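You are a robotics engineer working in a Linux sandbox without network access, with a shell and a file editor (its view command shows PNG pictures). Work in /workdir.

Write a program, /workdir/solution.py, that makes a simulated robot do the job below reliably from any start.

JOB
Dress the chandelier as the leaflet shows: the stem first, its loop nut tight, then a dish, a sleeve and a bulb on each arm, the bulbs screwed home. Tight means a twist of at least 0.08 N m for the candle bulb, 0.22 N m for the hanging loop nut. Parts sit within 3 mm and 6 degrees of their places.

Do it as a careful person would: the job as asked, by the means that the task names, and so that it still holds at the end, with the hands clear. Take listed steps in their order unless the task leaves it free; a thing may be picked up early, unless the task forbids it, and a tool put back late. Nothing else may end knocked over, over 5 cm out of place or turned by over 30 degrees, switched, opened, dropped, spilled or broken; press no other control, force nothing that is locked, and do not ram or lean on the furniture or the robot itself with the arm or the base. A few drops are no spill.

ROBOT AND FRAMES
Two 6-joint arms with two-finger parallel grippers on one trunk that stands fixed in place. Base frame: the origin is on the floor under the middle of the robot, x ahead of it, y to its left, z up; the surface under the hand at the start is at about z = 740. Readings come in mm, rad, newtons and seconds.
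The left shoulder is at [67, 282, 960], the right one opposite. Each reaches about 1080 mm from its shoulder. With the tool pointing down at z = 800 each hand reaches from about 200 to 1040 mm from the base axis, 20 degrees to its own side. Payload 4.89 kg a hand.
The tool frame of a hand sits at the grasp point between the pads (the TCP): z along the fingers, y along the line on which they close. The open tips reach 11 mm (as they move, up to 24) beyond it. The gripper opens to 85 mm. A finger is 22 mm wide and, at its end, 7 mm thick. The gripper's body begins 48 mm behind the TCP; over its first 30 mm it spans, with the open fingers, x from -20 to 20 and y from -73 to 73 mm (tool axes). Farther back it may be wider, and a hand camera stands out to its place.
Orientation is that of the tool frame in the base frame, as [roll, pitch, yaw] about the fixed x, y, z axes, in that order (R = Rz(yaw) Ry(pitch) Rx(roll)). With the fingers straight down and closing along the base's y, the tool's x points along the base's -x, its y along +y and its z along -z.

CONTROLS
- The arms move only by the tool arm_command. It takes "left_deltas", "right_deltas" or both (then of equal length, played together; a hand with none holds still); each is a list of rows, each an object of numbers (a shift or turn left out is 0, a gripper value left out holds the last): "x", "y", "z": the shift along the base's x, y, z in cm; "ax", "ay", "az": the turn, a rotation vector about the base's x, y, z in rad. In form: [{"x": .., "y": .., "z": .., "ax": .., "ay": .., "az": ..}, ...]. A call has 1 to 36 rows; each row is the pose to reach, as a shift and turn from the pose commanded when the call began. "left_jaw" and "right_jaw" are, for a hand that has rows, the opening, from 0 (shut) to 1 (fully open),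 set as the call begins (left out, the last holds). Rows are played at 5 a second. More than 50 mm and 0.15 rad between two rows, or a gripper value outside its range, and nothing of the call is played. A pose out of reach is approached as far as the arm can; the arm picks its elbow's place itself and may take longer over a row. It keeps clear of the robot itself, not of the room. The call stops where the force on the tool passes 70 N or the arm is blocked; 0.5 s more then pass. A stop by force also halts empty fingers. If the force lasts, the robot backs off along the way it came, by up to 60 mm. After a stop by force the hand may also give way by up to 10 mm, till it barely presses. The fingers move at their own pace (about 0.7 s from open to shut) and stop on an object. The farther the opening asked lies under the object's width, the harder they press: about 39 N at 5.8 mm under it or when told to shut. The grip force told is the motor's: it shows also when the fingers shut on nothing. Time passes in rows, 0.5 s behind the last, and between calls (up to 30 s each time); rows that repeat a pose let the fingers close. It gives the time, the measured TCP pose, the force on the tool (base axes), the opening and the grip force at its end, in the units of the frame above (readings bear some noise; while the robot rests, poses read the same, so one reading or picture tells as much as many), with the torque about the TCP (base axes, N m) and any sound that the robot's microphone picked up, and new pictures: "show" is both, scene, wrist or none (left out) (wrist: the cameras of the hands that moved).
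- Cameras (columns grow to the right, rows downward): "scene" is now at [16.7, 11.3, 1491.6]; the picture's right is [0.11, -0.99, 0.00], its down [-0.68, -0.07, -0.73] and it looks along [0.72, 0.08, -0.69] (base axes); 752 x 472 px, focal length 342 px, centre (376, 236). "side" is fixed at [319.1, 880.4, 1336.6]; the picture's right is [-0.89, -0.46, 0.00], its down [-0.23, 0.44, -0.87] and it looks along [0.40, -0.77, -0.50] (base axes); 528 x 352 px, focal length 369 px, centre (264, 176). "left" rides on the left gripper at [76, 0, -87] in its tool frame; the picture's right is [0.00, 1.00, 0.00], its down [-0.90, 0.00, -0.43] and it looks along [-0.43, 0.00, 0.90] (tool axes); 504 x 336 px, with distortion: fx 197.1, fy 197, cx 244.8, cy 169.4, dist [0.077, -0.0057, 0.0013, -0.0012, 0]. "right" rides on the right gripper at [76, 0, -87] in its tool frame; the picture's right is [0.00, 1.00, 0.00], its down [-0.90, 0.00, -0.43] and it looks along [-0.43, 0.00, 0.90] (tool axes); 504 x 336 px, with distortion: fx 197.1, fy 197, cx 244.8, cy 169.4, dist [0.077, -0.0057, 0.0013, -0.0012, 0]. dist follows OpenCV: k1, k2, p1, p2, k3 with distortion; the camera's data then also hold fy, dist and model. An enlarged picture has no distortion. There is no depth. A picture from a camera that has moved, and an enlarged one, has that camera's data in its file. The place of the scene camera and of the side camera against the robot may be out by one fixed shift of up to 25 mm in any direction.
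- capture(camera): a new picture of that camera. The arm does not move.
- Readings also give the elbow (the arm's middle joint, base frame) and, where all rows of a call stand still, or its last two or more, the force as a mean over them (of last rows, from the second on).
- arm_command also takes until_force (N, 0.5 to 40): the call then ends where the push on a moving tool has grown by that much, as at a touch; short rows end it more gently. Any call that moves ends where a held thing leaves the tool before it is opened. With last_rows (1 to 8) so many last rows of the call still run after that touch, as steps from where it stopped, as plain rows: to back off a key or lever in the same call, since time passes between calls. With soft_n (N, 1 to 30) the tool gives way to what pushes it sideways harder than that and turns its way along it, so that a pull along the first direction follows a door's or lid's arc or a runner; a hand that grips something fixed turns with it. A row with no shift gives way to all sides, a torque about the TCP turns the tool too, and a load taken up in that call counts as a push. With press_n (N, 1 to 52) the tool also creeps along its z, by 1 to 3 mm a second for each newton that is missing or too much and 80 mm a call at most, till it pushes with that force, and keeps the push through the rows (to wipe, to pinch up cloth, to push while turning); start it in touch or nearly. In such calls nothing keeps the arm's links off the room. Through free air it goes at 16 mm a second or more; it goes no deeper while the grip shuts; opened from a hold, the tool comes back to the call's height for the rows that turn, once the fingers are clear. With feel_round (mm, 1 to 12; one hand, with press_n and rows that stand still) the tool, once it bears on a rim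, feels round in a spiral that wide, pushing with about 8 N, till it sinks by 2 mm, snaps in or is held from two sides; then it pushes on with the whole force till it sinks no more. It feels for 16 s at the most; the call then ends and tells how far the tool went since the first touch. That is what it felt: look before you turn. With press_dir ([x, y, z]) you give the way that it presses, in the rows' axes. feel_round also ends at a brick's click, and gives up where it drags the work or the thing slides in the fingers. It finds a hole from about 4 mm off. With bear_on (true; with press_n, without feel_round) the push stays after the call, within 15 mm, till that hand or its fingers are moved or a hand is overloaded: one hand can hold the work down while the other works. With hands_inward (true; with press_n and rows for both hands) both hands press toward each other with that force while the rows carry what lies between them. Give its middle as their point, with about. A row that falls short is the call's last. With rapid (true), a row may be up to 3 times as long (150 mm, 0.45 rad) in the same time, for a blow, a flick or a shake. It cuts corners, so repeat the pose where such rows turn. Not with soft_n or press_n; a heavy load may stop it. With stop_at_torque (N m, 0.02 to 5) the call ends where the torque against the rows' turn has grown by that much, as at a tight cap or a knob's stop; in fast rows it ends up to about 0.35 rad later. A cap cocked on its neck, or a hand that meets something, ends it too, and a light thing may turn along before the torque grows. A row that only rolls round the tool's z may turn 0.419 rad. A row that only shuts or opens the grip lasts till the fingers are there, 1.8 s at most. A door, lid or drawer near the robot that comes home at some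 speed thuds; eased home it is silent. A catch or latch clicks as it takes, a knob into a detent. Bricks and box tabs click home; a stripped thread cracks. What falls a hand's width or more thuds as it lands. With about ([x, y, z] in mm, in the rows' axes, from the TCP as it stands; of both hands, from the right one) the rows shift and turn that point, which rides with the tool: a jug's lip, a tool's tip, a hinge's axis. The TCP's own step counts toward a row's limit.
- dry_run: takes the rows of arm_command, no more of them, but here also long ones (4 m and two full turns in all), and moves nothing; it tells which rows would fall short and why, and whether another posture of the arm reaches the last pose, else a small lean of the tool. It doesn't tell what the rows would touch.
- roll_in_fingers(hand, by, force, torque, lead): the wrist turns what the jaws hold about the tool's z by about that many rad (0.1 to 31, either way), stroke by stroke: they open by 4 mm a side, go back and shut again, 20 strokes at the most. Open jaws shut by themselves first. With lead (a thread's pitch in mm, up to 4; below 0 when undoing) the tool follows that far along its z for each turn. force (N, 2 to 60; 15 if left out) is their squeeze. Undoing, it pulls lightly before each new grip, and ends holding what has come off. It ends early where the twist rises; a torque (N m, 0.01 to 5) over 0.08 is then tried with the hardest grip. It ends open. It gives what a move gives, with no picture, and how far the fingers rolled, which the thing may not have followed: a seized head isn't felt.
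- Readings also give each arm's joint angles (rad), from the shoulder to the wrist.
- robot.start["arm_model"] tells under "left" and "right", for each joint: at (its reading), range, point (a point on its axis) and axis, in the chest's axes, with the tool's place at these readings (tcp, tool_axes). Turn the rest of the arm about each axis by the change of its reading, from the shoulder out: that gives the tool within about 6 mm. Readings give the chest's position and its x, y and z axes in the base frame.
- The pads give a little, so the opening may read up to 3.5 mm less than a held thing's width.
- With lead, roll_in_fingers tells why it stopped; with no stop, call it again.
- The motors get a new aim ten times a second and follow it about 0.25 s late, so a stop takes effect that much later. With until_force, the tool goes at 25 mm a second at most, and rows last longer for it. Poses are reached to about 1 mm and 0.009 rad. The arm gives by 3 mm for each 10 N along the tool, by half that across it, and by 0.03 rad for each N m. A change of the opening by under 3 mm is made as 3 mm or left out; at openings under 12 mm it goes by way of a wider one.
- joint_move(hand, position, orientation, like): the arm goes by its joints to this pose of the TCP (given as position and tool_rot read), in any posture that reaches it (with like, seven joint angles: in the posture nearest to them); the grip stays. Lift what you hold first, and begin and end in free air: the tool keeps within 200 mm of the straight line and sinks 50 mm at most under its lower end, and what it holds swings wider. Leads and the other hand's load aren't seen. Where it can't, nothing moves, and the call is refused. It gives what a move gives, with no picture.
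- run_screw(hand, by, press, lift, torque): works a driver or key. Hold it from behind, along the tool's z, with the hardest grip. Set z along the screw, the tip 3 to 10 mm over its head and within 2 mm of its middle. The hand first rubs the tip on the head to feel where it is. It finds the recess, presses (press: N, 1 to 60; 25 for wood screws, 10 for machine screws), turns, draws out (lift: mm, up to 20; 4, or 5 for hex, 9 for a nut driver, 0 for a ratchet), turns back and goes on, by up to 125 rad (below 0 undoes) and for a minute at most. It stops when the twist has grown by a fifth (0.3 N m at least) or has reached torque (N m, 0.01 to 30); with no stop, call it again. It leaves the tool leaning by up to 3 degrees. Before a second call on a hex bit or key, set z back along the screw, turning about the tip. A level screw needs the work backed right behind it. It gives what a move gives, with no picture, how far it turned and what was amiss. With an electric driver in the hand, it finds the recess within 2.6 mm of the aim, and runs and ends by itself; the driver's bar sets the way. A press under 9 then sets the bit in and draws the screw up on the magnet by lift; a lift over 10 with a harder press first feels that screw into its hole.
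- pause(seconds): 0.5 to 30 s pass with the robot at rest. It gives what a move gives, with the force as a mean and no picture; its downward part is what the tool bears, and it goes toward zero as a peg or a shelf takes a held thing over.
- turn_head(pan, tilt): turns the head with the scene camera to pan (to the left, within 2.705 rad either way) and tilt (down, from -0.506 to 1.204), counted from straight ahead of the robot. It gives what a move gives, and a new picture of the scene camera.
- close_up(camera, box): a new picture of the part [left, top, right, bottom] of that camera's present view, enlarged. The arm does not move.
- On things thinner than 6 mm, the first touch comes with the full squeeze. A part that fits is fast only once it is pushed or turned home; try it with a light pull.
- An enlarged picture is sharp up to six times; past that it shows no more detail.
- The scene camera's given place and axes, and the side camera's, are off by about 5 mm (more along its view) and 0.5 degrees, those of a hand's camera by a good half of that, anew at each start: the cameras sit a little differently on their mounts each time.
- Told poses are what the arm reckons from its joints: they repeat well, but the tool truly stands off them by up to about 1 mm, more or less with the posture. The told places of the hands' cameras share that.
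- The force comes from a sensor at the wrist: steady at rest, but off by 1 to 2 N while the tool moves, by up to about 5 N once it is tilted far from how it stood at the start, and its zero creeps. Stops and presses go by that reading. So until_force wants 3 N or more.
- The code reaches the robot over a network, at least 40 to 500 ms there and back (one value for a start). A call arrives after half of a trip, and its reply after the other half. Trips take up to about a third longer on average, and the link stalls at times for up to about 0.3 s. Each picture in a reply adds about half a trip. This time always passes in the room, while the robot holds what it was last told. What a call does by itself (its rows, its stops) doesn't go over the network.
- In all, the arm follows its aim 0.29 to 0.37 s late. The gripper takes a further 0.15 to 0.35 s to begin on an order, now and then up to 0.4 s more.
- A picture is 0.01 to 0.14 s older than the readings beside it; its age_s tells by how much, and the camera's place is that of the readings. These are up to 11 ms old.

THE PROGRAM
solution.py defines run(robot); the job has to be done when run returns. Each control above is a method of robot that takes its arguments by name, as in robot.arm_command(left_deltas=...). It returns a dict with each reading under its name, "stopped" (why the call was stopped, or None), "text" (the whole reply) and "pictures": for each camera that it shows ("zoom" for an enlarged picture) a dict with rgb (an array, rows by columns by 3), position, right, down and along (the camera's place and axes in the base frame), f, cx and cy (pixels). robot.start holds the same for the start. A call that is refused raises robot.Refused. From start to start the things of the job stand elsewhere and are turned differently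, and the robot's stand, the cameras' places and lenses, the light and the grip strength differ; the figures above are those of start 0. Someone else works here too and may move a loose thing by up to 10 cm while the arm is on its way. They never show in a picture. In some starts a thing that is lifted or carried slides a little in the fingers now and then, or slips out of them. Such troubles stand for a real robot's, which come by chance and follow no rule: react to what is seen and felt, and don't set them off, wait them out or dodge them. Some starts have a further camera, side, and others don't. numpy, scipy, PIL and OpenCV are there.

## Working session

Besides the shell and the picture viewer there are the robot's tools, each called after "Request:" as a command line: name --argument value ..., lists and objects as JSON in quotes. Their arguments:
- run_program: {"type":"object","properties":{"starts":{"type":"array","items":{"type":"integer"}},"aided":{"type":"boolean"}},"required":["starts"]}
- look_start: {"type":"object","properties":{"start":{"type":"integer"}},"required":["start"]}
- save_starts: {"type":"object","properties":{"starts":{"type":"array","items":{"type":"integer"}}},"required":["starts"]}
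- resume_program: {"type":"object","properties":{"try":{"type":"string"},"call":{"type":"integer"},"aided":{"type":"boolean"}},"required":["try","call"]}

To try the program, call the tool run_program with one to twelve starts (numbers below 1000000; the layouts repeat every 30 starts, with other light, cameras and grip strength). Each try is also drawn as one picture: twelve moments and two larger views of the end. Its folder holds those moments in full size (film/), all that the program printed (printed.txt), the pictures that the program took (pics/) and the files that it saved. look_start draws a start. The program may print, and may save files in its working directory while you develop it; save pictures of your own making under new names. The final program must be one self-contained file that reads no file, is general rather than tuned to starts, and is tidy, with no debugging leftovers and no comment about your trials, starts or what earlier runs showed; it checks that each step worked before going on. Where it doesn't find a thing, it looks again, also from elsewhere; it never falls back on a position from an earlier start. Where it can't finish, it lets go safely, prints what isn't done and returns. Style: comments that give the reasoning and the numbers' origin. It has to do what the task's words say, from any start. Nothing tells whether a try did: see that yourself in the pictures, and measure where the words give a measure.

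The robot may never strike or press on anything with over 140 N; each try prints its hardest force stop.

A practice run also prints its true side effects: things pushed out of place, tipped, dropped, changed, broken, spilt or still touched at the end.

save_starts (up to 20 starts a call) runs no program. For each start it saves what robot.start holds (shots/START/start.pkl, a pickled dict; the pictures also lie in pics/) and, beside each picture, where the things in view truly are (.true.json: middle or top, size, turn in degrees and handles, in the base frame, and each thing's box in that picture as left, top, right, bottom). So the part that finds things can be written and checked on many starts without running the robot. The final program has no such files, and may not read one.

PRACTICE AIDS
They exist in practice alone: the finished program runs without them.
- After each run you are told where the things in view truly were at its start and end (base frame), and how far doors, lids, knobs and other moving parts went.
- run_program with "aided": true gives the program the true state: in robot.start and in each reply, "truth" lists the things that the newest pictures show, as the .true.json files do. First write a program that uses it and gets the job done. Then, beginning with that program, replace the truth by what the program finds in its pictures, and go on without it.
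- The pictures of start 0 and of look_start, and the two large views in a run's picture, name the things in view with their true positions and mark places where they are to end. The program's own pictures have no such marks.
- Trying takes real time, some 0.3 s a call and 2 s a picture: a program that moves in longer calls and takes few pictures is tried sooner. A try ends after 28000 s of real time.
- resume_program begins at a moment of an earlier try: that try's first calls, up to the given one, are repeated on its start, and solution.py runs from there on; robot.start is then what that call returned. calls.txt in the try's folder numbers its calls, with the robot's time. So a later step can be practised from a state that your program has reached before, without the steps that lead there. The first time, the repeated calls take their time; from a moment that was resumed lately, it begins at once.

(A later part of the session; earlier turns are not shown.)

```bash
cd /workdir && cat src/a_model.py src/b_vision.py
```

```text
import itertools
from dataclasses import dataclass, field, replace

import cv2
import numpy as np
from scipy import ndimage, optimize
from scipy.spatial.transform import Rotation

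UP = np.array([0.0, 0.0, 1.0])
TABLE = 740.0  # the bench top, as the task gives it

# ---------------------------------------------------------------------------
# The things. Lengths are mm, measured in enlarged side views; angles are degrees.
# ---------------------------------------------------------------------------

# Everything is a turned shape: half its section as (radius, height over its foot), anticlockwise.
SECTIONS = {
    'collar': [(5.5, 0), (21.7, 0), (21.7, 9), (17, 13), (11, 15), (5.5, 15)],
    'vase': [(5.5, 0), (14, 0), (22, 7), (26.3, 18), (26.1, 25), (21, 35), (13, 44), (12.5, 50), (14.9, 55), (5.5, 55)],
    'bead': [(5.5, 0), (11, 0), (18, 6), (20.7, 14), (20.7, 21), (18, 29), (11, 35), (5.5, 35)],
    'crown': [(5.5, 0), (16, 0), (26.5, 5.5), (27.1, 15), (5.5, 15)],
    'nut': [(0, 0), (13.8, 0), (13.8, 17), (8, 25), (0, 25)],
    'dish': [(11, 0), (26, 0), (28.1, 3), (28.1, 16), (25.3, 16), (25.3, 4), (11, 3)],
    'sleeve': [(0, 0), (14, 0), (14, 60), (11, 60), (11, 2), (0, 2)],  # dark inside, so as good as closed
    'bulb': [(0, 0), (3.5, 0), (6.5, 4), (6.5, 16.5), (9, 16.5), (13.2, 26), (16, 35), (17, 50), (16.5, 60),
             (13, 75), (7, 88), (0, 94)],
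    'socket': [(0, 0), (10.1, 0), (10.1, 65.7), (7.4, 65.7), (7.4, 47.5), (0, 47.5)],
    'rod': [(0, 0), (5, 0), (5, 130.5), (4, 130.5), (4, 133), (0, 133)],
    'tip': [(0, 0), (5, 0), (5, 10.5), (4, 10.5), (4, 13), (0, 13)],  # the rod's thread, which no part covers
    'ball': [(0, 0), (20, 3), (31, 12), (35, 22), (31, 32), (20, 41), (0, 44)],
    'loop': [(12.6, -3.3), (16.4, 0), (12.6, 3.3), (9.2, 0)],
}
SECTIONS = {kind: np.array(points, float) for kind, points in SECTIONS.items()}
RADIUS = {kind: section[:, 0].max() for kind, section in SECTIONS.items()}
HEIGHT = {kind: section[:, 1].max() for kind, section in SECTIONS.items()}
LOOP_HEIGHT = 35.0  # the middle of the ring on the nut
COLOUR = {'collar': 'brass', 'vase': 'blue', 'bead': 'white', 'crown': 'brass', 'nut': 'brass', 'dish': 'blue',
          'sleeve': 'cream', 'bulb': 'white', 'socket': 'black', 'ball': 'brass'}
COLOURED_FROM = {'bulb': 24}  # a bulb's cap is metal
# Where the pads take each part: at its widest; a sleeve near its top, so that they stay over the dish.
GRIP_HEIGHT = {'collar': 6, 'vase': 22, 'bead': 17.5, 'crown': 10, 'nut': 9, 'dish': 10, 'sleeve': 52, 'bulb': 52}
# The frame, over the bench: five sockets on a circle round the rod.
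ARM_RADIUS, SOCKET_FOOT, ROD_FOOT, BALL_FOOT = 125.0, 78.6, 80.0, 36.0
SOCKET_TOP = SOCKET_FOOT + HEIGHT['socket']
# Sleeves and bulbs wait in racks; their feet are this far over the bench.
RACK_FOOT, RACK_TOP = {'sleeve': 8.0, 'bulb': 3.5}, {'sleeve': 8.0, 'bulb': 21.0}
# Parts that can topple, and the slopes at which their shapes let them lie; two of them have like ends.
SLOPES = {'vase': (0, -20), 'bead': (0,), 'nut': (0, -18), 'sleeve': (0,), 'bulb': (-12, 0, 12)}
LIKE_ENDS = ('bead', 'sleeve')
FLAT = ('collar', 'crown', 'dish')  # these cannot topple, but may land upside down


def heading(angle):
    a = np.radians(angle)
    return np.stack([np.cos(a), np.sin(a), 0 * a], -1)


def bearing(vector):
    return np.degrees(np.arctan2(vector[1], vector[0]))


def unit(v):
    return v / np.linalg.norm(v, axis=-1, keepdims=True)


@dataclass(eq=False)
class Thing:
    kind: str
    foot: np.ndarray  # the middle of its underside
    axis: np.ndarray = field(default_factory=UP.copy)
    ring: np.ndarray = field(default_factory=lambda: heading(0.0))  # across the axis, in the plane of the nut's ring
    score: float = 0.0

    def at(self, height):
        return self.foot + height * self.axis

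    @property
    def middle(self):
        return self.at(HEIGHT[self.kind] / 2)

    @property
    def upright(self):
        return abs(self.axis[2]) > 0.9

    @property
    def lowest(self):
        return max(TABLE, self.underside())

    def underside(self):
        return min(piece.foot[2] + (SECTIONS[piece.kind] @ [-np.hypot(*piece.axis[:2]), piece.axis[2]]).min()
                   for piece in self.pieces())

    def like(self, other):
        """Whether this is the other one, within 6 mm and 15 degrees."""
        along = abs(self.axis @ other.axis) if self.kind in LIKE_ENDS else self.axis @ other.axis
        return self.kind == other.kind and np.linalg.norm((self.middle - other.middle)[:2]) < 6 and along > 0.966

    def flipped(self):
        return replace(self, foot=self.at(HEIGHT[self.kind]), axis=-self.axis)

    def turned(self, vector, pivot):
        """The thing turned about a point by a rotation vector in degrees."""
        turn = Rotation.from_rotvec(vector, degrees=True).as_matrix()
        return replace(self, foot=pivot + turn @ (self.foot - pivot), axis=turn @ self.axis, ring=turn @ self.ring)

    def pieces(self):
        if self.kind != 'nut':
            return [self]
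        return [self, Thing('loop', self.at(LOOP_HEIGHT), unit(np.cross(self.axis, self.ring)))]

    def core(self):
        """Its middle if it stands, or else points along the inner part of its axis."""
        shares = np.array([[0.5]]) if self.upright else np.linspace(0.2, 0.8, 7)[:, None]
        return self.at(shares * (HEIGHT[self.kind] + 25 * (self.kind == 'nut' and not self.upright)))

    def balls(self):
        """Spheres (x, y, z, radius) that fill the thing, for when it is carried."""
        radius, height = RADIUS[self.kind], HEIGHT[self.kind] + 25 * (self.kind == 'nut')
        if height > 2 * radius - 10:
            return np.array([[*self.at(h), radius] for h in np.linspace(radius - 3, height - radius + 3, 4)])
        rim = (radius - 6) * heading(np.arange(0, 360, 30.0))
        return np.c_[self.at(height / 2) + rim, np.full(len(rim), height / 2)]

    def posts(self):
        """Upright cylinders (x, y, radius, bottom, top) that enclose the thing."""
        x, y, z = self.foot
        if not self.upright:
            return [(*b[:2], b[3], b[2] - b[3], b[2] + b[3]) for b in self.balls()]
        slabs = {'bulb': [(17, 68), (14, 82), (9, 94)], 'vase': [(27, 35), (21, 44), (14.5, 55)],
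                 'nut': [(16, 51)]}.get(self.kind, [(RADIUS[self.kind], HEIGHT[self.kind])])
        return [(x, y, radius, z, z + top) for radius, top in slabs]


def resting(kind, place, fallen):
    """The ways in which a part may stand at a place and, once one has fallen, those in which it may lie there."""
    things = [Thing(kind, np.r_[place[:2], TABLE + RACK_FOOT.get(kind, 0)], ring=heading(angle))
              for angle in np.arange(0, 180 if kind == 'nut' else 1, 30.0)]
    if fallen and kind in SLOPES:
        if kind == 'sleeve':
            things.append(Thing(kind, np.r_[place[:2], TABLE]))
        angles = np.arange(0, 180 if kind in LIKE_ENDS else 360, 20.0)
        rolls = (0, -40, 40) if kind == 'nut' else (0,)
        for floor, slope, angle, roll in itertools.product({0, RACK_TOP.get(kind, 0)}, SLOPES[kind], angles, rolls):
            if not (slope and roll):  # a nut tips toward its ring only where that lies flat
                axis = unit(heading(angle) + np.tan(np.radians(slope)) * UP)
                thing = Thing(kind, np.r_[place[:2], 0] - HEIGHT[kind] / 2 * axis, axis, heading(angle + 90))
                thing = thing.turned(roll * axis, thing.foot)
                things.append(replace(thing, foot=thing.foot + (TABLE + floor - thing.underside()) * UP))
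    return things


def board(points, margin):
    """The corners of a board that reaches by the margin beyond these points."""
    middle, size, angle = cv2.minAreaRect(np.array([point[:2] for point in points], 'f4'))
    return cv2.boxPoints((middle, tuple(np.array(size) + 2 * margin), angle))


def slab(points, margin, top):
    """Cylinders along the rim of such a board."""
    corners = board(points, margin - 10)
    rim = [np.linspace(a, b, int(np.linalg.norm(b - a) / 15) + 1, endpoint=False)
           for a, b in zip(corners, np.roll(corners, 1, 0))]
    return [(x, y, 11, TABLE, top) for x, y in np.concatenate(rim)]


@dataclass
class Frame:
    base: np.ndarray  # where the rod's axis meets the bench
    yaw: float

    def rod(self):
        return Thing('rod', self.base + ROD_FOOT * UP)

    def socket(self, arm):
        return Thing('socket', self.base + ARM_RADIUS * heading(self.yaw + 72.0 * arm) + SOCKET_FOOT * UP)

    def posts(self):
        """The frame without its rod and sockets: the ball on its stand, and each arm's tube and cup."""
        x, y, z = self.base
        posts = [(x, y, 35, z, z + ROD_FOOT)]
        tube = [(45, 6, 43, 60), (60, 7, 45, 62), (75, 8, 35, 58), (90, 8, 20, 45), (105, 8, 18, 32),
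                (117, 7, 22, 45), (125, 6, 30, 64), (125, 11, 62, 70), (125, 17, 69, SOCKET_FOOT)]
        for arm in range(5):
            for out, radius, bottom, top in tube:
                posts.append((*(self.base + out * heading(self.yaw + 72.0 * arm))[:2], radius, z + bottom, z + top))
        return posts

    def surroundings(self):
        """The bench (set low, since the fingers work just over it), the frame's 120 mm plate and the leaflet's slope."""
        x, y, z = self.base
        corners = self.base + 50 * np.sqrt(2) * heading(self.yaw + np.arange(45, 360, 90.0))
        posts = [(x, y, 2000, z - 50, z - 12), *slab(corners, 10, z + 12)]
        # The leaflet may stand close behind the far arm, and leans back by 25 degrees or more.
        return posts + [(x + ARM_RADIUS + 25 + 0.47 * h + 1500, y, 1500, z + h, z + h + 30) for h in range(0, 330, 30)]


# ---------------------------------------------------------------------------
# The hand. A pose is (x, y, z, azimuth, tilt): the jaws close along a level line, the camera is on
# the side that the azimuth names, and the fingers lean that way by the tilt.
# ---------------------------------------------------------------------------

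CAMERA = np.array([76.0, 0.0, -87.0])  # in the tool's frame
CAMERA_AXES = np.array([[0, 1, 0], [-0.9, 0, -0.43], [-0.43, 0, 0.9]])
PAD_HALF_WIDTH, FULL_OPENING = 11.0, 85.0
SIDE_LIMIT = 635.0  # the bench is 1200 mm wide, and furniture may stand a hand's width beyond its ends


def tool_axes(pose):
    pose = np.asarray(pose, float)
    h, t = heading(pose[..., 3]), np.radians(pose[..., 4:5])
    x, z = h * np.cos(t) + UP * np.sin(t), h * np.sin(t) - UP * np.cos(t)
    return np.stack([x, np.cross(z, x), z], -1)


def shifted(pose, up=0.0, ahead=0.0):
    return np.r_[pose[:3] + up * UP + ahead * heading(pose[3]), pose[3:]]


def fingertip(opening):
    """How far the tips reach beyond the TCP: the fingers swing forward as they close."""
    return float(np.interp(opening, [0, 30, 44, 56, 70, 85], [24, 23.5, 22.5, 20.5, 17, 11]))


def hand_balls(opening):
    """Spheres (x, y, z, radius) in the tool's frame that fill the gripper, from enlarged pictures of it."""
    tip, half = fingertip(opening), opening / 2
    side = [(x, half + 4, tip - back, 4) for x in (-7, 0, 7) for back in (4.5, 12, 20, 28, 35)]
    side += [(0, half + 7, tip - back, 7) for back in (18, 30)]
    for s in np.linspace(0, 1, 4):
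        side += [(x, half + 6 + s * (7 - half), tip - 44 - s * (36 + tip), 8) for x in (-12, 12)]
        side += [(x, half + 23 + s * (37 - half), tip - 48 - s * (30 + tip), 8) for x in (-7, 7)]
    side += [(-10, 12, -58, 10), (10, 12, -58, 10), (0, 24, -78, 20), (-42, 10, -92, 17), (-42, 10, -108, 17)]
    middle = [(81, 0, -98, 19), (52, 0, -110, 10)] + [(0, 0, -back, 39) for back in range(125, 243, 29)]
    middle += [(*(30 * heading(a))[:2], -106, 9) for a in range(0, 360, 45)]
    return np.array(side + [(x, -y, z, r) for x, y, z, r in side] + middle, float)


def grip_pose(thing, azimuth, tilt):
    """The pose in which the middle of the pads lies on the part, with their corners just off what it rests on."""
    sin, cos = abs(np.sin(np.radians(tilt))), np.cos(np.radians(tilt))
    tip, point = fingertip(2 * RADIUS[thing.kind]), thing.at(GRIP_HEIGHT[thing.kind])
    depth = max(0, thing.lowest + tip * cos + PAD_HALF_WIDTH * sin + 1 - point[2])
    nearest = (depth * sin - PAD_HALF_WIDTH) / cos
    farthest = min((depth * sin + PAD_HALF_WIDTH) / cos, (tip - depth * cos) / max(sin, 1e-6))
    return shifted(np.r_[point, azimuth, tilt], depth, -np.sign(tilt) * (nearest + farthest) / 2)


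def load_of(thing, position, axes):
    """A held thing in the tool's frame."""
    return Thing(thing.kind, (thing.foot - position) @ axes, thing.axis @ axes, thing.ring @ axes)


def carrying(load, foot, azimuths):
    """For each azimuth, the pose in which the held thing stands upright with its foot there."""
    poses = np.zeros((np.size(azimuths), 5))
    poses[:, 3], poses[:, 4] = azimuths, np.degrees(np.arctan2(load.axis[0], -load.axis[2]))
    poses[:, :3] = foot - tool_axes(poses) @ load.foot
    return poses


def carried(load, position, axes):
    return Thing(load.kind, position + axes @ load.foot, axes @ load.axis, axes @ load.ring)


def gaps(balls, posts):
    """The least distance from each set of spheres (sets, n, 4) to any upright cylinder."""
    low, high = balls[..., :3].min((0, 1)) - 110, balls[..., :3].max((0, 1)) + 110
    posts = posts[(posts[:, :2] + posts[:, 2:3] > low[:2]).all(1) & (posts[:, :2] - posts[:, 2:3] < high[:2]).all(1)]
    if not len(posts):
        return np.full(len(balls), 60.0)
    x, y, z, radius = (balls[..., i, None].astype('f4') for i in range(4))
    px, py, pr, bottom, top = posts.T.astype('f4')
    out, over = np.sqrt((x - px) ** 2 + (y - py) ** 2) - pr, np.maximum(bottom - z, z - top)
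    distance = np.sqrt(np.maximum(out, 0) ** 2 + np.maximum(over, 0) ** 2) + np.minimum(np.maximum(out, over), 0)
    return (distance - radius).min((1, 2))


def between(way, step=15.0, turn=8.0):
    """Poses along straight lines through the given ones."""
    poses = [way[0]]
    for a, b in zip(way, way[1:]):
        count = int(max(np.linalg.norm((b - a)[:3]) / step, np.abs(b - a)[3:].max() / turn)) + 1
        poses += list(np.linspace(a, b, count + 1)[1:])
    return np.array(poses)


class Trouble(Exception):
    """A step did not work; the caller looks again and tries anew."""


class Hand:
    MAX_ROWS = 36

    def __init__(self, robot, name):
        self.robot, self.name = robot, name
        self.side = 1 if name == 'left' else -1
        self.reading = robot.start
        self.load = None  # what it holds, in the tool's frame
        self.mount = np.zeros(6)  # how its camera sits off the told place
        self.aim = self.position, self.axes  # rows count from the pose last commanded, which no reading tells
        self.azimuths = -self.side * np.arange(-30, 356, 5.0)  # from ahead, by way of inward, once round
        model = robot.start['arm_model'][name]
        chest = np.array(robot.start['chest axes']).T
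        point = np.array(model['point']) @ chest.T + robot.start['chest position']
< truncated lines 305-489 >
... (wanted - self.clearance(poses, posts, opening, self.load)).max()
            if short <= 0:
                return way[1:]
            if best is None or short < best[0]:
                best = short, way[1:]
        if best is None or best[0] > 8:
            raise Trouble(f'no clear way for the {self.name} hand')
        return best[1]


# ---------------------------------------------------------------------------
# Seeing. A thing is found by the colours on either side of its outline and measured by its edges.
# ---------------------------------------------------------------------------

def section_map(section, scale=5):
    """The section as a bitmap, a little shrunk so that a ray may graze the surface."""
    bitmap = np.zeros((scale * 200, scale * 40), np.uint8)
    cv2.fillPoly(bitmap, [np.round(scale * (section + [0, 10])).astype(np.int32)], 1)
    return cv2.erode(bitmap, np.ones((3, 3), np.uint8)) > 0


SECTION_MAPS = {kind: section_map(section) for kind, section in SECTIONS.items()}


def inside(thing, points):
    found = False
    for piece in thing.pieces():
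        relative = points - piece.foot
        height = relative @ piece.axis
        radius = np.sqrt(np.maximum((relative ** 2).sum(-1) - height ** 2, 0))
        rows, columns = np.clip(5 * height + 50.5, 0, 999), np.clip(5 * radius + 0.5, 0, 199)
        found = found | SECTION_MAPS[piece.kind][rows.astype(int), columns.astype(int)]
    return found


def outline(thing, eye, count=48):
    """Points on the visible edges, their normals across the line of sight, and the mm of silhouette that each stands for."""
    points, tangents, outward, lengths = [], [], [], []
    for piece in thing.pieces():
        section = SECTIONS[piece.kind]
        side = np.roll(section, -1, 0) - section
        normal = unit(np.c_[side[:, 1], -side[:, 0]])
        eye_height = (eye - piece.foot) @ piece.axis
        toward = eye - piece.at(eye_height) + 1e-6
        eye_radius = np.linalg.norm(toward)
        axes = np.array([toward / eye_radius, np.cross(piece.axis, toward / eye_radius), piece.axis])

        def turned(flat, angle):
            return np.c_[flat[:, 0] * np.cos(angle), flat[:, 0] * np.sin(angle), flat[:, 1]] @ axes

        # A circle of the shape shows where one of its two faces turns away, or where they meet sharply.
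        angles = (np.arange(count) + 0.5) * 2 * np.pi / count
        bias = (normal * ([0, eye_height] - section)).sum(1)
        facing = np.outer(normal[:, 0] * eye_radius, np.cos(angles)) + bias[:, None] > 0
        before, earlier = np.roll(facing, 1, 0), np.roll(normal, 1, 0)
        sharp = (normal * earlier).sum(1) < 0.3
        corner, step = np.nonzero(((facing != before) | (facing & sharp[:, None])) & (section[:, :1] > 0))
        points.append(piece.foot + turned(section[corner], angles[step]))
        tangents.append(np.cross(piece.axis, turned(section[corner], angles[step])))
        outward.append(turned((normal + earlier)[corner], angles[step]))
        lengths.append(section[corner, 0] * 2 * np.pi / count)
        # A face shows along the two lines on which it turns away.
        for face in np.nonzero((np.abs(bias) < np.abs(normal[:, 0]) * eye_radius) & (section[:, 0] + side[:, 0] > 0))[0]:
            shares = np.arange(1.5, np.linalg.norm(side[face]), 3.0)[:, None] / np.linalg.norm(side[face])
            for angle in np.arccos(-bias[face] / (normal[face, 0] * eye_radius)) * np.array([-1, 1]):
                points.append(piece.foot + turned(section[face] + shares * side[face], angle))
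                tangents.append(turned(side[face] + 0 * shares, angle))
                outward.append(turned(normal[face] + 0 * shares, angle))
                lengths.append(np.full(len(shares), 3.0))
    points, tangents, outward, lengths = map(np.concatenate, (points, tangents, outward, lengths))
    sight = unit(eye - points)
    normals = unit(np.cross(tangents, sight))
    normals *= np.where((normals * outward).sum(1) < 0, -1, 1)[:, None]
    along = np.arange(1.0, 1.2 * max(HEIGHT[thing.kind], 50), 1.0)[:, None, None]
    seen = ~inside(thing, points + along * sight).any(0)
    points, normals, sight = points[seen], normals[seen], sight[seen]
    free = ~inside(thing, points + normals + np.r_[-along[::2], along[::2]] * sight).any(0)
    return points, normals, lengths[seen] * free


def coloured(thing, points):
    return (points - thing.foot) @ thing.axis >= COLOURED_FROM.get(thing.kind, -1)


def ramp(value, low, high):
    return np.clip((value - low) / (high - low), 0, 1)


def grid(reach, step):
    ticks = step * np.arange(-round(reach / step), round(reach / step) + 1)
    return np.stack(np.meshgrid(ticks, ticks, [0.0]), -1)[:, :, 0]


class View:
    """One enlarged picture of a hand's camera (those have no distortion)."""

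    def __init__(self, picture, tool_position, tool_axes, opening, mount):
        self.focal, self.centre = picture['f'], np.array([picture['cx'], picture['cy']]) - 0.5
        self.told = np.array(picture['position']), np.array([picture[way] for way in ('right', 'down', 'along')])
        self.tool_axes = tool_axes
        self.correct(mount)
        rgb = cv2.GaussianBlur(picture['rgb'].astype('f4'), (0, 0), 0.9)
        red, green, blue = cv2.split(rgb)
        self.tones = np.dstack([green, 2.5 * (green - blue), 2.5 * (red - green)])
        # Ratios of the channels do not change with shade, and against the bench's own they lose the colour cast.
        logs = np.log(np.dstack([green + 6, (green + 6) / (blue + 6), (red + 6) / (green + 6)]))
        wooden = (np.abs(logs[..., 1] - 0.32) < 0.17) & (logs[..., 2] > 0.06) & (green > 50)
        light, yellow, warm = cv2.split(logs - np.median(logs[wooden | ~wooden.any()], 0))
        lit = ramp(light, -1.1, -0.7)
        self.colours = {
            'brass': ramp(yellow, 0.12, 0.3),
            'blue': ramp(yellow, -0.36, -0.46),
            'white': ramp(yellow + warm, -0.15, -0.28) * ramp(yellow, -0.48, -0.38) * lit,
            'cream': ramp(warm, 0.01, -0.09) * ramp(np.abs(yellow), 0.25, 0.18) * lit,
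            'black': (1 - lit) * ramp(np.abs(yellow + 0.2), 0.45, 0.3)}
        self.colours['wood'] = 1 - np.maximum.reduce(list(self.colours.values()))
        self.clear = np.ones(green.shape, 'f4')
        balls = hand_balls(opening)
        self.hide(np.c_[tool_position + balls[:, :3] @ tool_axes.T, balls[:, 3] + 1][balls[:, 0] < 40])

    def correct(self, mount):
        """The camera sits off its told place by mount: a shift and a turn in the tool's axes."""
        self.eye = self.told[0] + self.tool_axes @ mount[:3]
        self.axes = Rotation.from_rotvec(self.tool_axes @ mount[3:]).apply(self.told[1])

    def depth(self, points):
        return np.maximum((points - self.eye) @ self.axes[2], 1.0)

    def project(self, points):
        return self.centre + self.focal * ((points - self.eye) @ self.axes[:2].T) / self.depth(points)[..., None]

    def sample(self, image, points):
        """The image's values where these points (rows, columns, 3) are seen; 0 outside of it."""
        return cv2.remap(image, self.project(points).astype('f4'), None, cv2.INTER_LINEAR)

    def hide(self, balls):
        depth = self.depth(balls[:, :3])
        for (u, v), size in zip(self.project(balls[:, :3])[depth > 30], (self.focal * balls[:, 3] / depth)[depth > 30]):
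            cv2.circle(self.clear, (round(u), round(v)), round(size), 0, -1)

    def overlap(self, thing, other):
        """Whether two readings claim the same patch of the picture."""
        apart = np.cross(thing.core()[:, None] - other.core(), unit(thing.middle - self.eye))
        return np.linalg.norm(apart, axis=-1).min() < max(RADIUS[thing.kind], RADIUS[other.kind])

    def match(self, thing, shifts=np.zeros((1, 3))):
        """For the thing moved by each shift: how well its colour ends at its outline (0 to 1), and the share in view."""
        points, normals, lengths = outline(thing, self.eye, 32)
        lengths *= coloured(thing, points)
        used = lengths > 0
        if not used.any():
            return np.zeros((2, len(shifts)))
        points, probe, weights = points[used] + shifts[:, None], 1.8 * normals[used], lengths[used] / lengths.sum()
        colour, seen = self.colours[COLOUR[thing.kind]], weights * self.sample(self.clear, points + probe)
        within, beyond = self.sample(colour, points - probe), self.sample(colour, points + probe)
        ground = 0.7 + 0.3 * self.sample(self.colours['wood'], points + probe)
        good = (seen * ramp(within - beyond, 0.05, 0.6) * ground).sum(1)
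        if thing.kind == 'bulb':  # from above only its hole tells a bead from a bulb
            good *= 0.5 + 0.5 * self.sample(colour, thing.at(np.arange(35, 85, 6)[:, None]) + shifts[:, None]).min(1)
        return good / np.maximum(seen.sum(1), 0.6), seen.sum(1)

    def filled(self, thing):
        """The share of the thing's outline, as far as it is in view, that has its colour just within."""
        points, normals, lengths = outline(thing, self.eye, 32)
        within = (points - 2 * normals)[None]
        seen = self.sample(self.clear, within) * (lengths > 0) * coloured(thing, points)
        return (seen * self.sample(self.colours[COLOUR[thing.kind]], within)).sum() / max(seen.sum(), 1)

    def edges(self, thing, reach):
        """For each point of the outline, how far outward the picture's nearest clear edge lies, and its weight."""
        points, normals, _ = outline(thing, self.eye)
        pixel = np.median(self.depth(points)) / self.focal
        offsets = np.arange(-round(2 * reach / pixel) - 4, round(2 * reach / pixel) + 5) * pixel / 2
        lines = points[:, None] + offsets[:, None] * normals[:, None]
        tones = self.sample(self.tones, lines)
        slope = np.linalg.norm(tones[:, 4:] - tones[:, :-4], axis=2) / (tones[..., 0].mean(1, keepdims=True) + 25)
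        offsets = offsets[2:-2]
        peaks = slope * (slope == ndimage.maximum_filter1d(slope, 3, 1))
        peaks[:, [0, -1]] = 0
        best = np.clip((np.sqrt(peaks) / (1 + (offsets / reach) ** 2)).argmax(1), 1, len(offsets) - 2)
        left, peak, right = (slope[np.arange(len(best)), best + i] for i in (-1, 0, 1))
        offset = offsets[best] + np.clip((right - left) / (2 * peak - left - right + 1e-6), -1, 1) * pixel / 4
        within = self.sample(np.ones_like(self.clear), lines[:, [0, -1]]).min(1) > 0.99
        return points, normals, offset, ramp(peak, 0.04, 0.2) * within * (peak >= np.maximum(left, right))

    def contrast(self, thing, probe, shifts=np.zeros((1, 3))):
        """For the thing moved by each shift, how much the picture changes across its edges."""
        points, normals, _ = outline(thing, self.eye, 32)
        within, beyond = (self.sample(self.tones, points + shifts[:, None] + way * probe * normals) for way in (-1, 1))
        change = np.linalg.norm(within - beyond, axis=2) / (within[..., 0] + beyond[..., 0] + 50)
        return np.sqrt(np.minimum(change, 0.3)).mean(1)

    def fit(self, thing, reach=3.0, lift=0.0, lean=0.0, between=None):
        """Move the thing onto its edges, by up to reach, though hardly along the line of jaws that it is between.

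        It may also rise by about lift (mm), lean by about lean (degrees) and turn about the upright.
        """
        pixel = self.depth(thing.at(HEIGHT[thing.kind])) / self.focal
        # Rims that lie within one another would trap a plain descent, so the whole reach is tried first.
        fine = max(0.5, pixel)
        shifts = grid(reach, fine).reshape(-1, 3)
        if between is not None:
            shifts = shifts[np.abs(shifts @ between) < 2]
        for _ in range(1 if thing.upright else 2):
            # So are some bearings of a lying thing, and every way in which the nut's ring may face.
            options = [thing.turned(turn * UP, thing.middle) for turn in ((0,) if thing.upright else (-8, -4, 0, 4, 8))]
            contrasts = np.array([self.contrast(option, fine, shifts) for option in options])
            option, shift = np.unravel_index(contrasts.argmax(), contrasts.shape)
            thing = replace(options[option], foot=options[option].foot + shifts[shift])
            if thing.kind == 'nut':
                thing = max((thing.turned(turn * thing.axis, thing.foot) for turn in range(-90, 90, 5 if thing.upright else 10)),
                            key=lambda turned: self.contrast(turned, 2 * fine)[0])
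        slack = np.array([50, 50, lift + 1e-3, *np.radians([lean + 1e-3, lean + 1e-3, 8])])
        moved = np.zeros(6)
        first = max(1.2 + lean / 5 if thing.upright else 2.5, 2 * pixel)
        for reach in np.geomspace(first, max(0.7, 1.5 * pixel), 5):
            points, normals, offset, weight = self.edges(thing, reach)
            pivot = thing.at(GRIP_HEIGHT.get(thing.kind, 0))
            rows = np.c_[normals, np.cross(points - pivot, normals)]
            step = np.zeros(6)
            for _ in range(4):
                agree = weight / (1 + ((offset - rows @ step) / (0.4 * reach)) ** 2) ** 2
                step = np.linalg.solve(rows.T * agree @ rows + np.diag(slack ** -2.0),
                                       rows.T @ (agree * offset) - moved / slack ** 2)
            moved += step
            thing = thing.turned(np.degrees(step[3:]), pivot)
            thing.foot += step[:3]
        thing.score = float(np.mean(weight * (np.abs(offset - rows @ step) < 0.7 * reach)))
        return thing

    def search(self, thing, reach, step):
        """The likely places for the thing within reach of where it is, at the same height, best first."""
        shifts = grid(reach, step)
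        # Only where its colour fills a good part of its width is the outline worth trying; a sleeve may show only its rim.
        core, (span, share) = thing.at(HEIGHT[thing.kind] * 0.6), (2.6, 0.08) if thing.kind == 'sleeve' else (1.4, 0.3)
        width = int(span * RADIUS[thing.kind] * self.focal / (self.eye[2] - core[2])) + 1
        likely = self.sample(cv2.blur(self.colours[COLOUR[thing.kind]] * self.clear, (width, width)), core + shifts) > share
        scores = np.zeros(likely.shape)
        cells = np.round(shifts[..., :2] / 30) @ [1000, 1]
        for cell in np.unique(cells[likely]):
            here = likely & (cells == cell)
            middle = shifts[here].mean(0)
            scores[here] = self.match(replace(thing, foot=thing.foot + middle), shifts[here] - middle)[0]
        peaks = (scores == ndimage.maximum_filter(scores, round(20 / step))) & (scores > 0.3)
        found = []
        for shift in shifts[peaks]:
            fitted = self.fit(replace(thing, foot=thing.foot + shift), step, lift=1.0, lean=3.0 * (not thing.upright))
            fitted.score = self.match(fitted)[0][0] * (0.5 + 0.5 * fitted.score)
            found.append(fitted)
        return sorted(found, key=lambda thing: -thing.score)
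```

```bash
cd /workdir && sed -n 300,496p src/a_model.py
```

```text
        self.aim = self.position, self.axes  # rows count from the pose last commanded, which no reading tells
        self.azimuths = -self.side * np.arange(-30, 356, 5.0)  # from ahead, by way of inward, once round
        model = robot.start['arm_model'][name]
        chest = np.array(robot.start['chest axes']).T
        point = np.array(model['point']) @ chest.T + robot.start['chest position']
        axis = np.array(model['axis']) @ chest.T
        tcp = chest @ model['tcp'] + robot.start['chest position']
        self.shoulder = point[0]
        self.arm_length = sum(np.linalg.norm(np.cross(point[j] - point[i], axis[1])) for i, j in ((1, 3), (3, 4)))
        self.wrist_aside = (point[6] - point[0]) @ axis[1]
        self.wrist_step = (point[6] - point[4]) @ axis[5] * np.sign((point[6] - point[4]) @ axis[5])
        self.tool_length = abs((tcp - point[5]) @ axis[6])

    # -- readings

    def read(self, what):
        return np.array(self.reading[f'{self.name}_{what}'], float)

    @property
    def position(self):
        return self.read('position')

    @property
    def axes(self):
        return Rotation.from_euler('xyz', self.read('tool_rot')).as_matrix()

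    @property
    def opening(self):
        return float(self.read('gripper_width'))

    @property
    def pose(self):
        """The aim. Its azimuth is counted on from the arm's own heading, so as never to pass the last joint's end."""
        position, axes = self.aim
        azimuth = bearing(axes[:, 1]) + 90
        pose = np.r_[position, azimuth, np.degrees(np.arctan2(axes[:, 2] @ heading(azimuth), -axes[2, 2]))]
        plane = self.wrist(pose)[0]
        pose[3] = plane - self.side * ((self.side * (plane - azimuth)) % 360)
        return pose

    def held(self):
        return carried(self.load, self.position, self.axes)

    def has_load(self):
        """The pads give, so the opening reads up to 3.5 mm under the part's width; some parts have corners."""
        return -5 < self.opening - 2 * RADIUS[self.load.kind] < 4.5

    def holds(self, thing):
        self.load = load_of(thing, self.position, self.axes)

    def twist(self):
        """The torque against a clockwise turn about the upright through the TCP, with the sensor's bias."""
        return self.read('ft_torque')[2]

    def look(self, point, zoom):
        """An enlarged picture round the point."""
        picture = self.robot.close_up(camera=self.name, box=self.box(point, zoom))['pictures']['zoom']
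        return View(picture, self.position, self.axes, self.opening, self.mount)

    def box(self, point, zoom):
        lens = self.robot.start['pictures'][self.name]
        right, down, along = CAMERA_AXES @ ((point - self.position) @ self.axes - CAMERA)
        whole = np.array(lens['rgb'].shape[1::-1])
        size = whole / zoom
        corner = [lens['cx'], lens['cy']] + lens['f'] * np.array([right, down]) / along - size / 2
        corner = np.clip(corner, 0, whole - size)
        return [int(edge) for edge in (*corner, *(corner + size))]

    # -- what the arm can do

    def wrist(self, poses):
        """Heading of the arm's plane, that plane's normal, the wrist's middle and the axis of the fifth joint."""
        along = tool_axes(poses)[..., 2]
        middle = poses[..., :3] - self.tool_length * along
        x, y = middle[..., 0] - self.shoulder[0], middle[..., 1] - self.shoulder[1]
        plane = np.degrees(np.arctan2(y, x) - np.arcsin(self.wrist_aside / np.hypot(x, y)))
        normal = heading(plane + 90)
        return plane, normal, middle, unit(np.cross(along, normal))

    def reaches(self, poses, spare=6.0):
        """Whether the elbow stays bent, the last joint stays off its ends and the wrist stays over the bench."""
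        plane, normal, middle, fifth = self.wrist(poses)
        span = np.linalg.norm(np.cross(middle - self.wrist_step * fifth - self.shoulder, normal), axis=-1)
        turned = self.side * (plane - poses[..., 3])
        roll = np.degrees(np.arccos(np.clip((tool_axes(poses)[..., 0] * fifth).sum(-1), -1, 1)))
        aside = np.abs([middle[..., 1], (middle - 100 * fifth + 130 * self.side * normal)[..., 1]]).max(0)
        # The last joint's ends are 5 degrees off the arm's plane.
        wound = (turned <= 0) | (turned >= 360) | (roll <= min(14, 5 + 3 * spare))
        return (span < self.arm_length - spare) & ~wound & (aside < SIDE_LIMIT - spare)

    def clearance(self, poses, posts, opening, load=None):
        """For each pose, the least gap between these cylinders and the hand, the wrist and a carried thing."""
        balls = hand_balls(opening)
        if load:
            filling = Thing(load.kind, np.zeros(3)).balls()
            upright = Rotation.align_vectors([load.axis], [UP])[0]
            balls = np.r_[balls, np.c_[load.foot + upright.apply(filling[:, :3]), filling[:, 3]]]
        centres = poses[:, None, :3] + np.einsum('pij,bj->pbi', tool_axes(poses), balls[:, :3])
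        _, normal, middle, fifth = self.wrist(poses)
        # The wrist's housings are about 84 mm thick and hang low behind a leaning hand.
        wrist = np.stack([middle - out * fifth + aside * self.side * normal for out, aside in
                          ((-20, 0), (50, 0), (122, 0), (100, 45), (100, 90), (100, 130))], 1)
        radii = np.r_[balls[:, 3], np.full(wrist.shape[1], 43.0)]
        centres = np.concatenate([centres, wrist], 1)
        # Only the fingers and what they hold have business near the bench.
        body = np.r_[balls[:, 2] < -45, np.full(wrist.shape[1], True)]
        over = (centres[:, body, 2] - radii[body]).min(1) - TABLE
        return np.minimum(gaps(np.dstack([centres, np.tile(radii, (len(poses), 1))]), posts), 2 * over)

    def room(self, ways, posts, opening, load=None, spare=6.0):
        """For each way (ways, poses, 5), the least gap along it; far below zero where the arm cannot follow it."""
        room = np.full(len(ways), -99.0)
        able = self.reaches(ways, spare).all(1)
        if able.any():
            room[able] = self.clearance(ways[able].reshape(-1, 5), posts, opening, load).reshape(able.sum(), -1).min(1)
        return room

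    # -- moving

    def play(self, poses, opening=None, **options):
        """Run through the poses, one a row. Returns why the robot stopped, or None."""
        if opening is not None:
            options[f'{self.name}_jaw'] = float(np.clip(opening / FULL_OPENING, 0, 1))
        for first in range(0, len(poses), self.MAX_ROWS):
            part = np.array(poses[first:first + self.MAX_ROWS])
            turns = Rotation.from_matrix(tool_axes(part) @ self.aim[1].T).as_rotvec()
            steps = np.c_[(part[:, :3] - self.aim[0]) / 10, turns]
            options[f'{self.name}_deltas'] = [dict(zip(('x', 'y', 'z', 'ax', 'ay', 'az'), row)) for row in steps.tolist()]
            try:
                self.reading = self.robot.arm_command(**options)
            except self.robot.Refused as refusal:
                raise Trouble(f'the robot refused a move: {refusal}') from refusal
            if self.reading['stopped'] or 'press_n' in options:
                self.aim = self.position, self.axes
            else:
                # The arm rests up to a millimetre off its aim; only an offset that lasts is one of the aim itself.
                # While the jaws clamp something fixed or the hand bears on something, it is that which holds it off.
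                position, axes = part[-1, :3], tool_axes(part[-1])
                free = (self.load is not None or self.read('grip_force') < 5) and np.linalg.norm(self.read('wrist_force')) < 12
                share = free * (0.25 if np.linalg.norm(self.position - position) < 2 else 0.8)
                turn = Rotation.from_matrix(self.axes @ axes.T).as_rotvec()
                self.aim = position + share * (self.position - position), Rotation.from_rotvec(share * turn).as_matrix() @ axes
            if self.reading['stopped']:
                break
        return self.reading['stopped']

    def move(self, *way, step=40.0, turn=7.5, wait=0, settle=1, **options):
        """Straight lines through the poses, begun and ended with half steps so that the corners stay sharp."""
        here = self.pose
        poses = [here] * wait
        for goal in way:
            change = goal - here
            angle = np.hypot(*change[3:])
            length = max(np.linalg.norm(change[:3]) / step, angle / turn)
            if length > 1:
                weights = np.r_[0.5, np.ones(int(np.ceil(length - 1))), 0.5]
                poses += [here + share * change for share in np.cumsum(weights) / weights.sum()]
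            elif length > 0.01:
                poses.append(goal)
            here = goal
        return self.play(poses + [here] * max(settle, not poses), **options)

    def route(self, goal, posts, opening, margin=20.0):
        """The shortest clear way up, across (perhaps by a detour) and down."""
        start = self.pose
        ends = self.clearance(np.array([start, goal]), posts, opening, self.load)
        options = []
        for rise, aside, back in itertools.product(range(0, 241, 30), (0, -70, 70, -140, 140), (0, 50)):
            height = max(start[2], goal[2]) + rise
            first, last = shifted(start, height - start[2]), shifted(goal, height - goal[2])
            for pose, end in ((first, start), (last, goal)):
                if pose[2] > end[2] + 1:  # at full stretch the hand can rise only if it also draws in
                    pose[:2] -= back * unit(pose[:2] - self.shoulder[:2])
            via = (first + last) / 2
            via[:2] += aside * unit(np.cross(UP, (last - first)[:3] + 1e-3))[:2]
            # Far out, a leaning hand cannot turn round; near the shoulder it can.
            near = [np.r_[600, self.side * (300 + aside), height, -self.side * np.clip(-self.side * end[3], 20, 310), 10]
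                    for end in (start, goal)]
            for middle in ([via] * (aside != 0), near):
                way = [start, first, *middle, last, goal]
                options.append((sum(np.linalg.norm((b - a)[:3]) for a, b in zip(way, way[1:])) + back, way))
        best = None
        for _, way in sorted(options, key=lambda option: option[0]):
            poses = between(way, 20.0, 12.0)
            if not self.reaches(poses[1:], spare=2.0).all():
                continue
            # The ends may be tight; the room asked for grows with the distance from them.
            wanted = np.minimum.reduce([np.full(len(poses), margin)] + [
                gap - 2 + 0.08 * np.linalg.norm(poses[:, :3] - end[:3], axis=1) for gap, end in zip(ends, (start, goal))])
            short = (wanted - self.clearance(poses, posts, opening, self.load)).max()
            if short <= 0:
                return way[1:]
            if best is None or short < best[0]:
                best = short, way[1:]
        if best is None or best[0] > 8:
            raise Trouble(f'no clear way for the {self.name} hand')
        return best[1]
```

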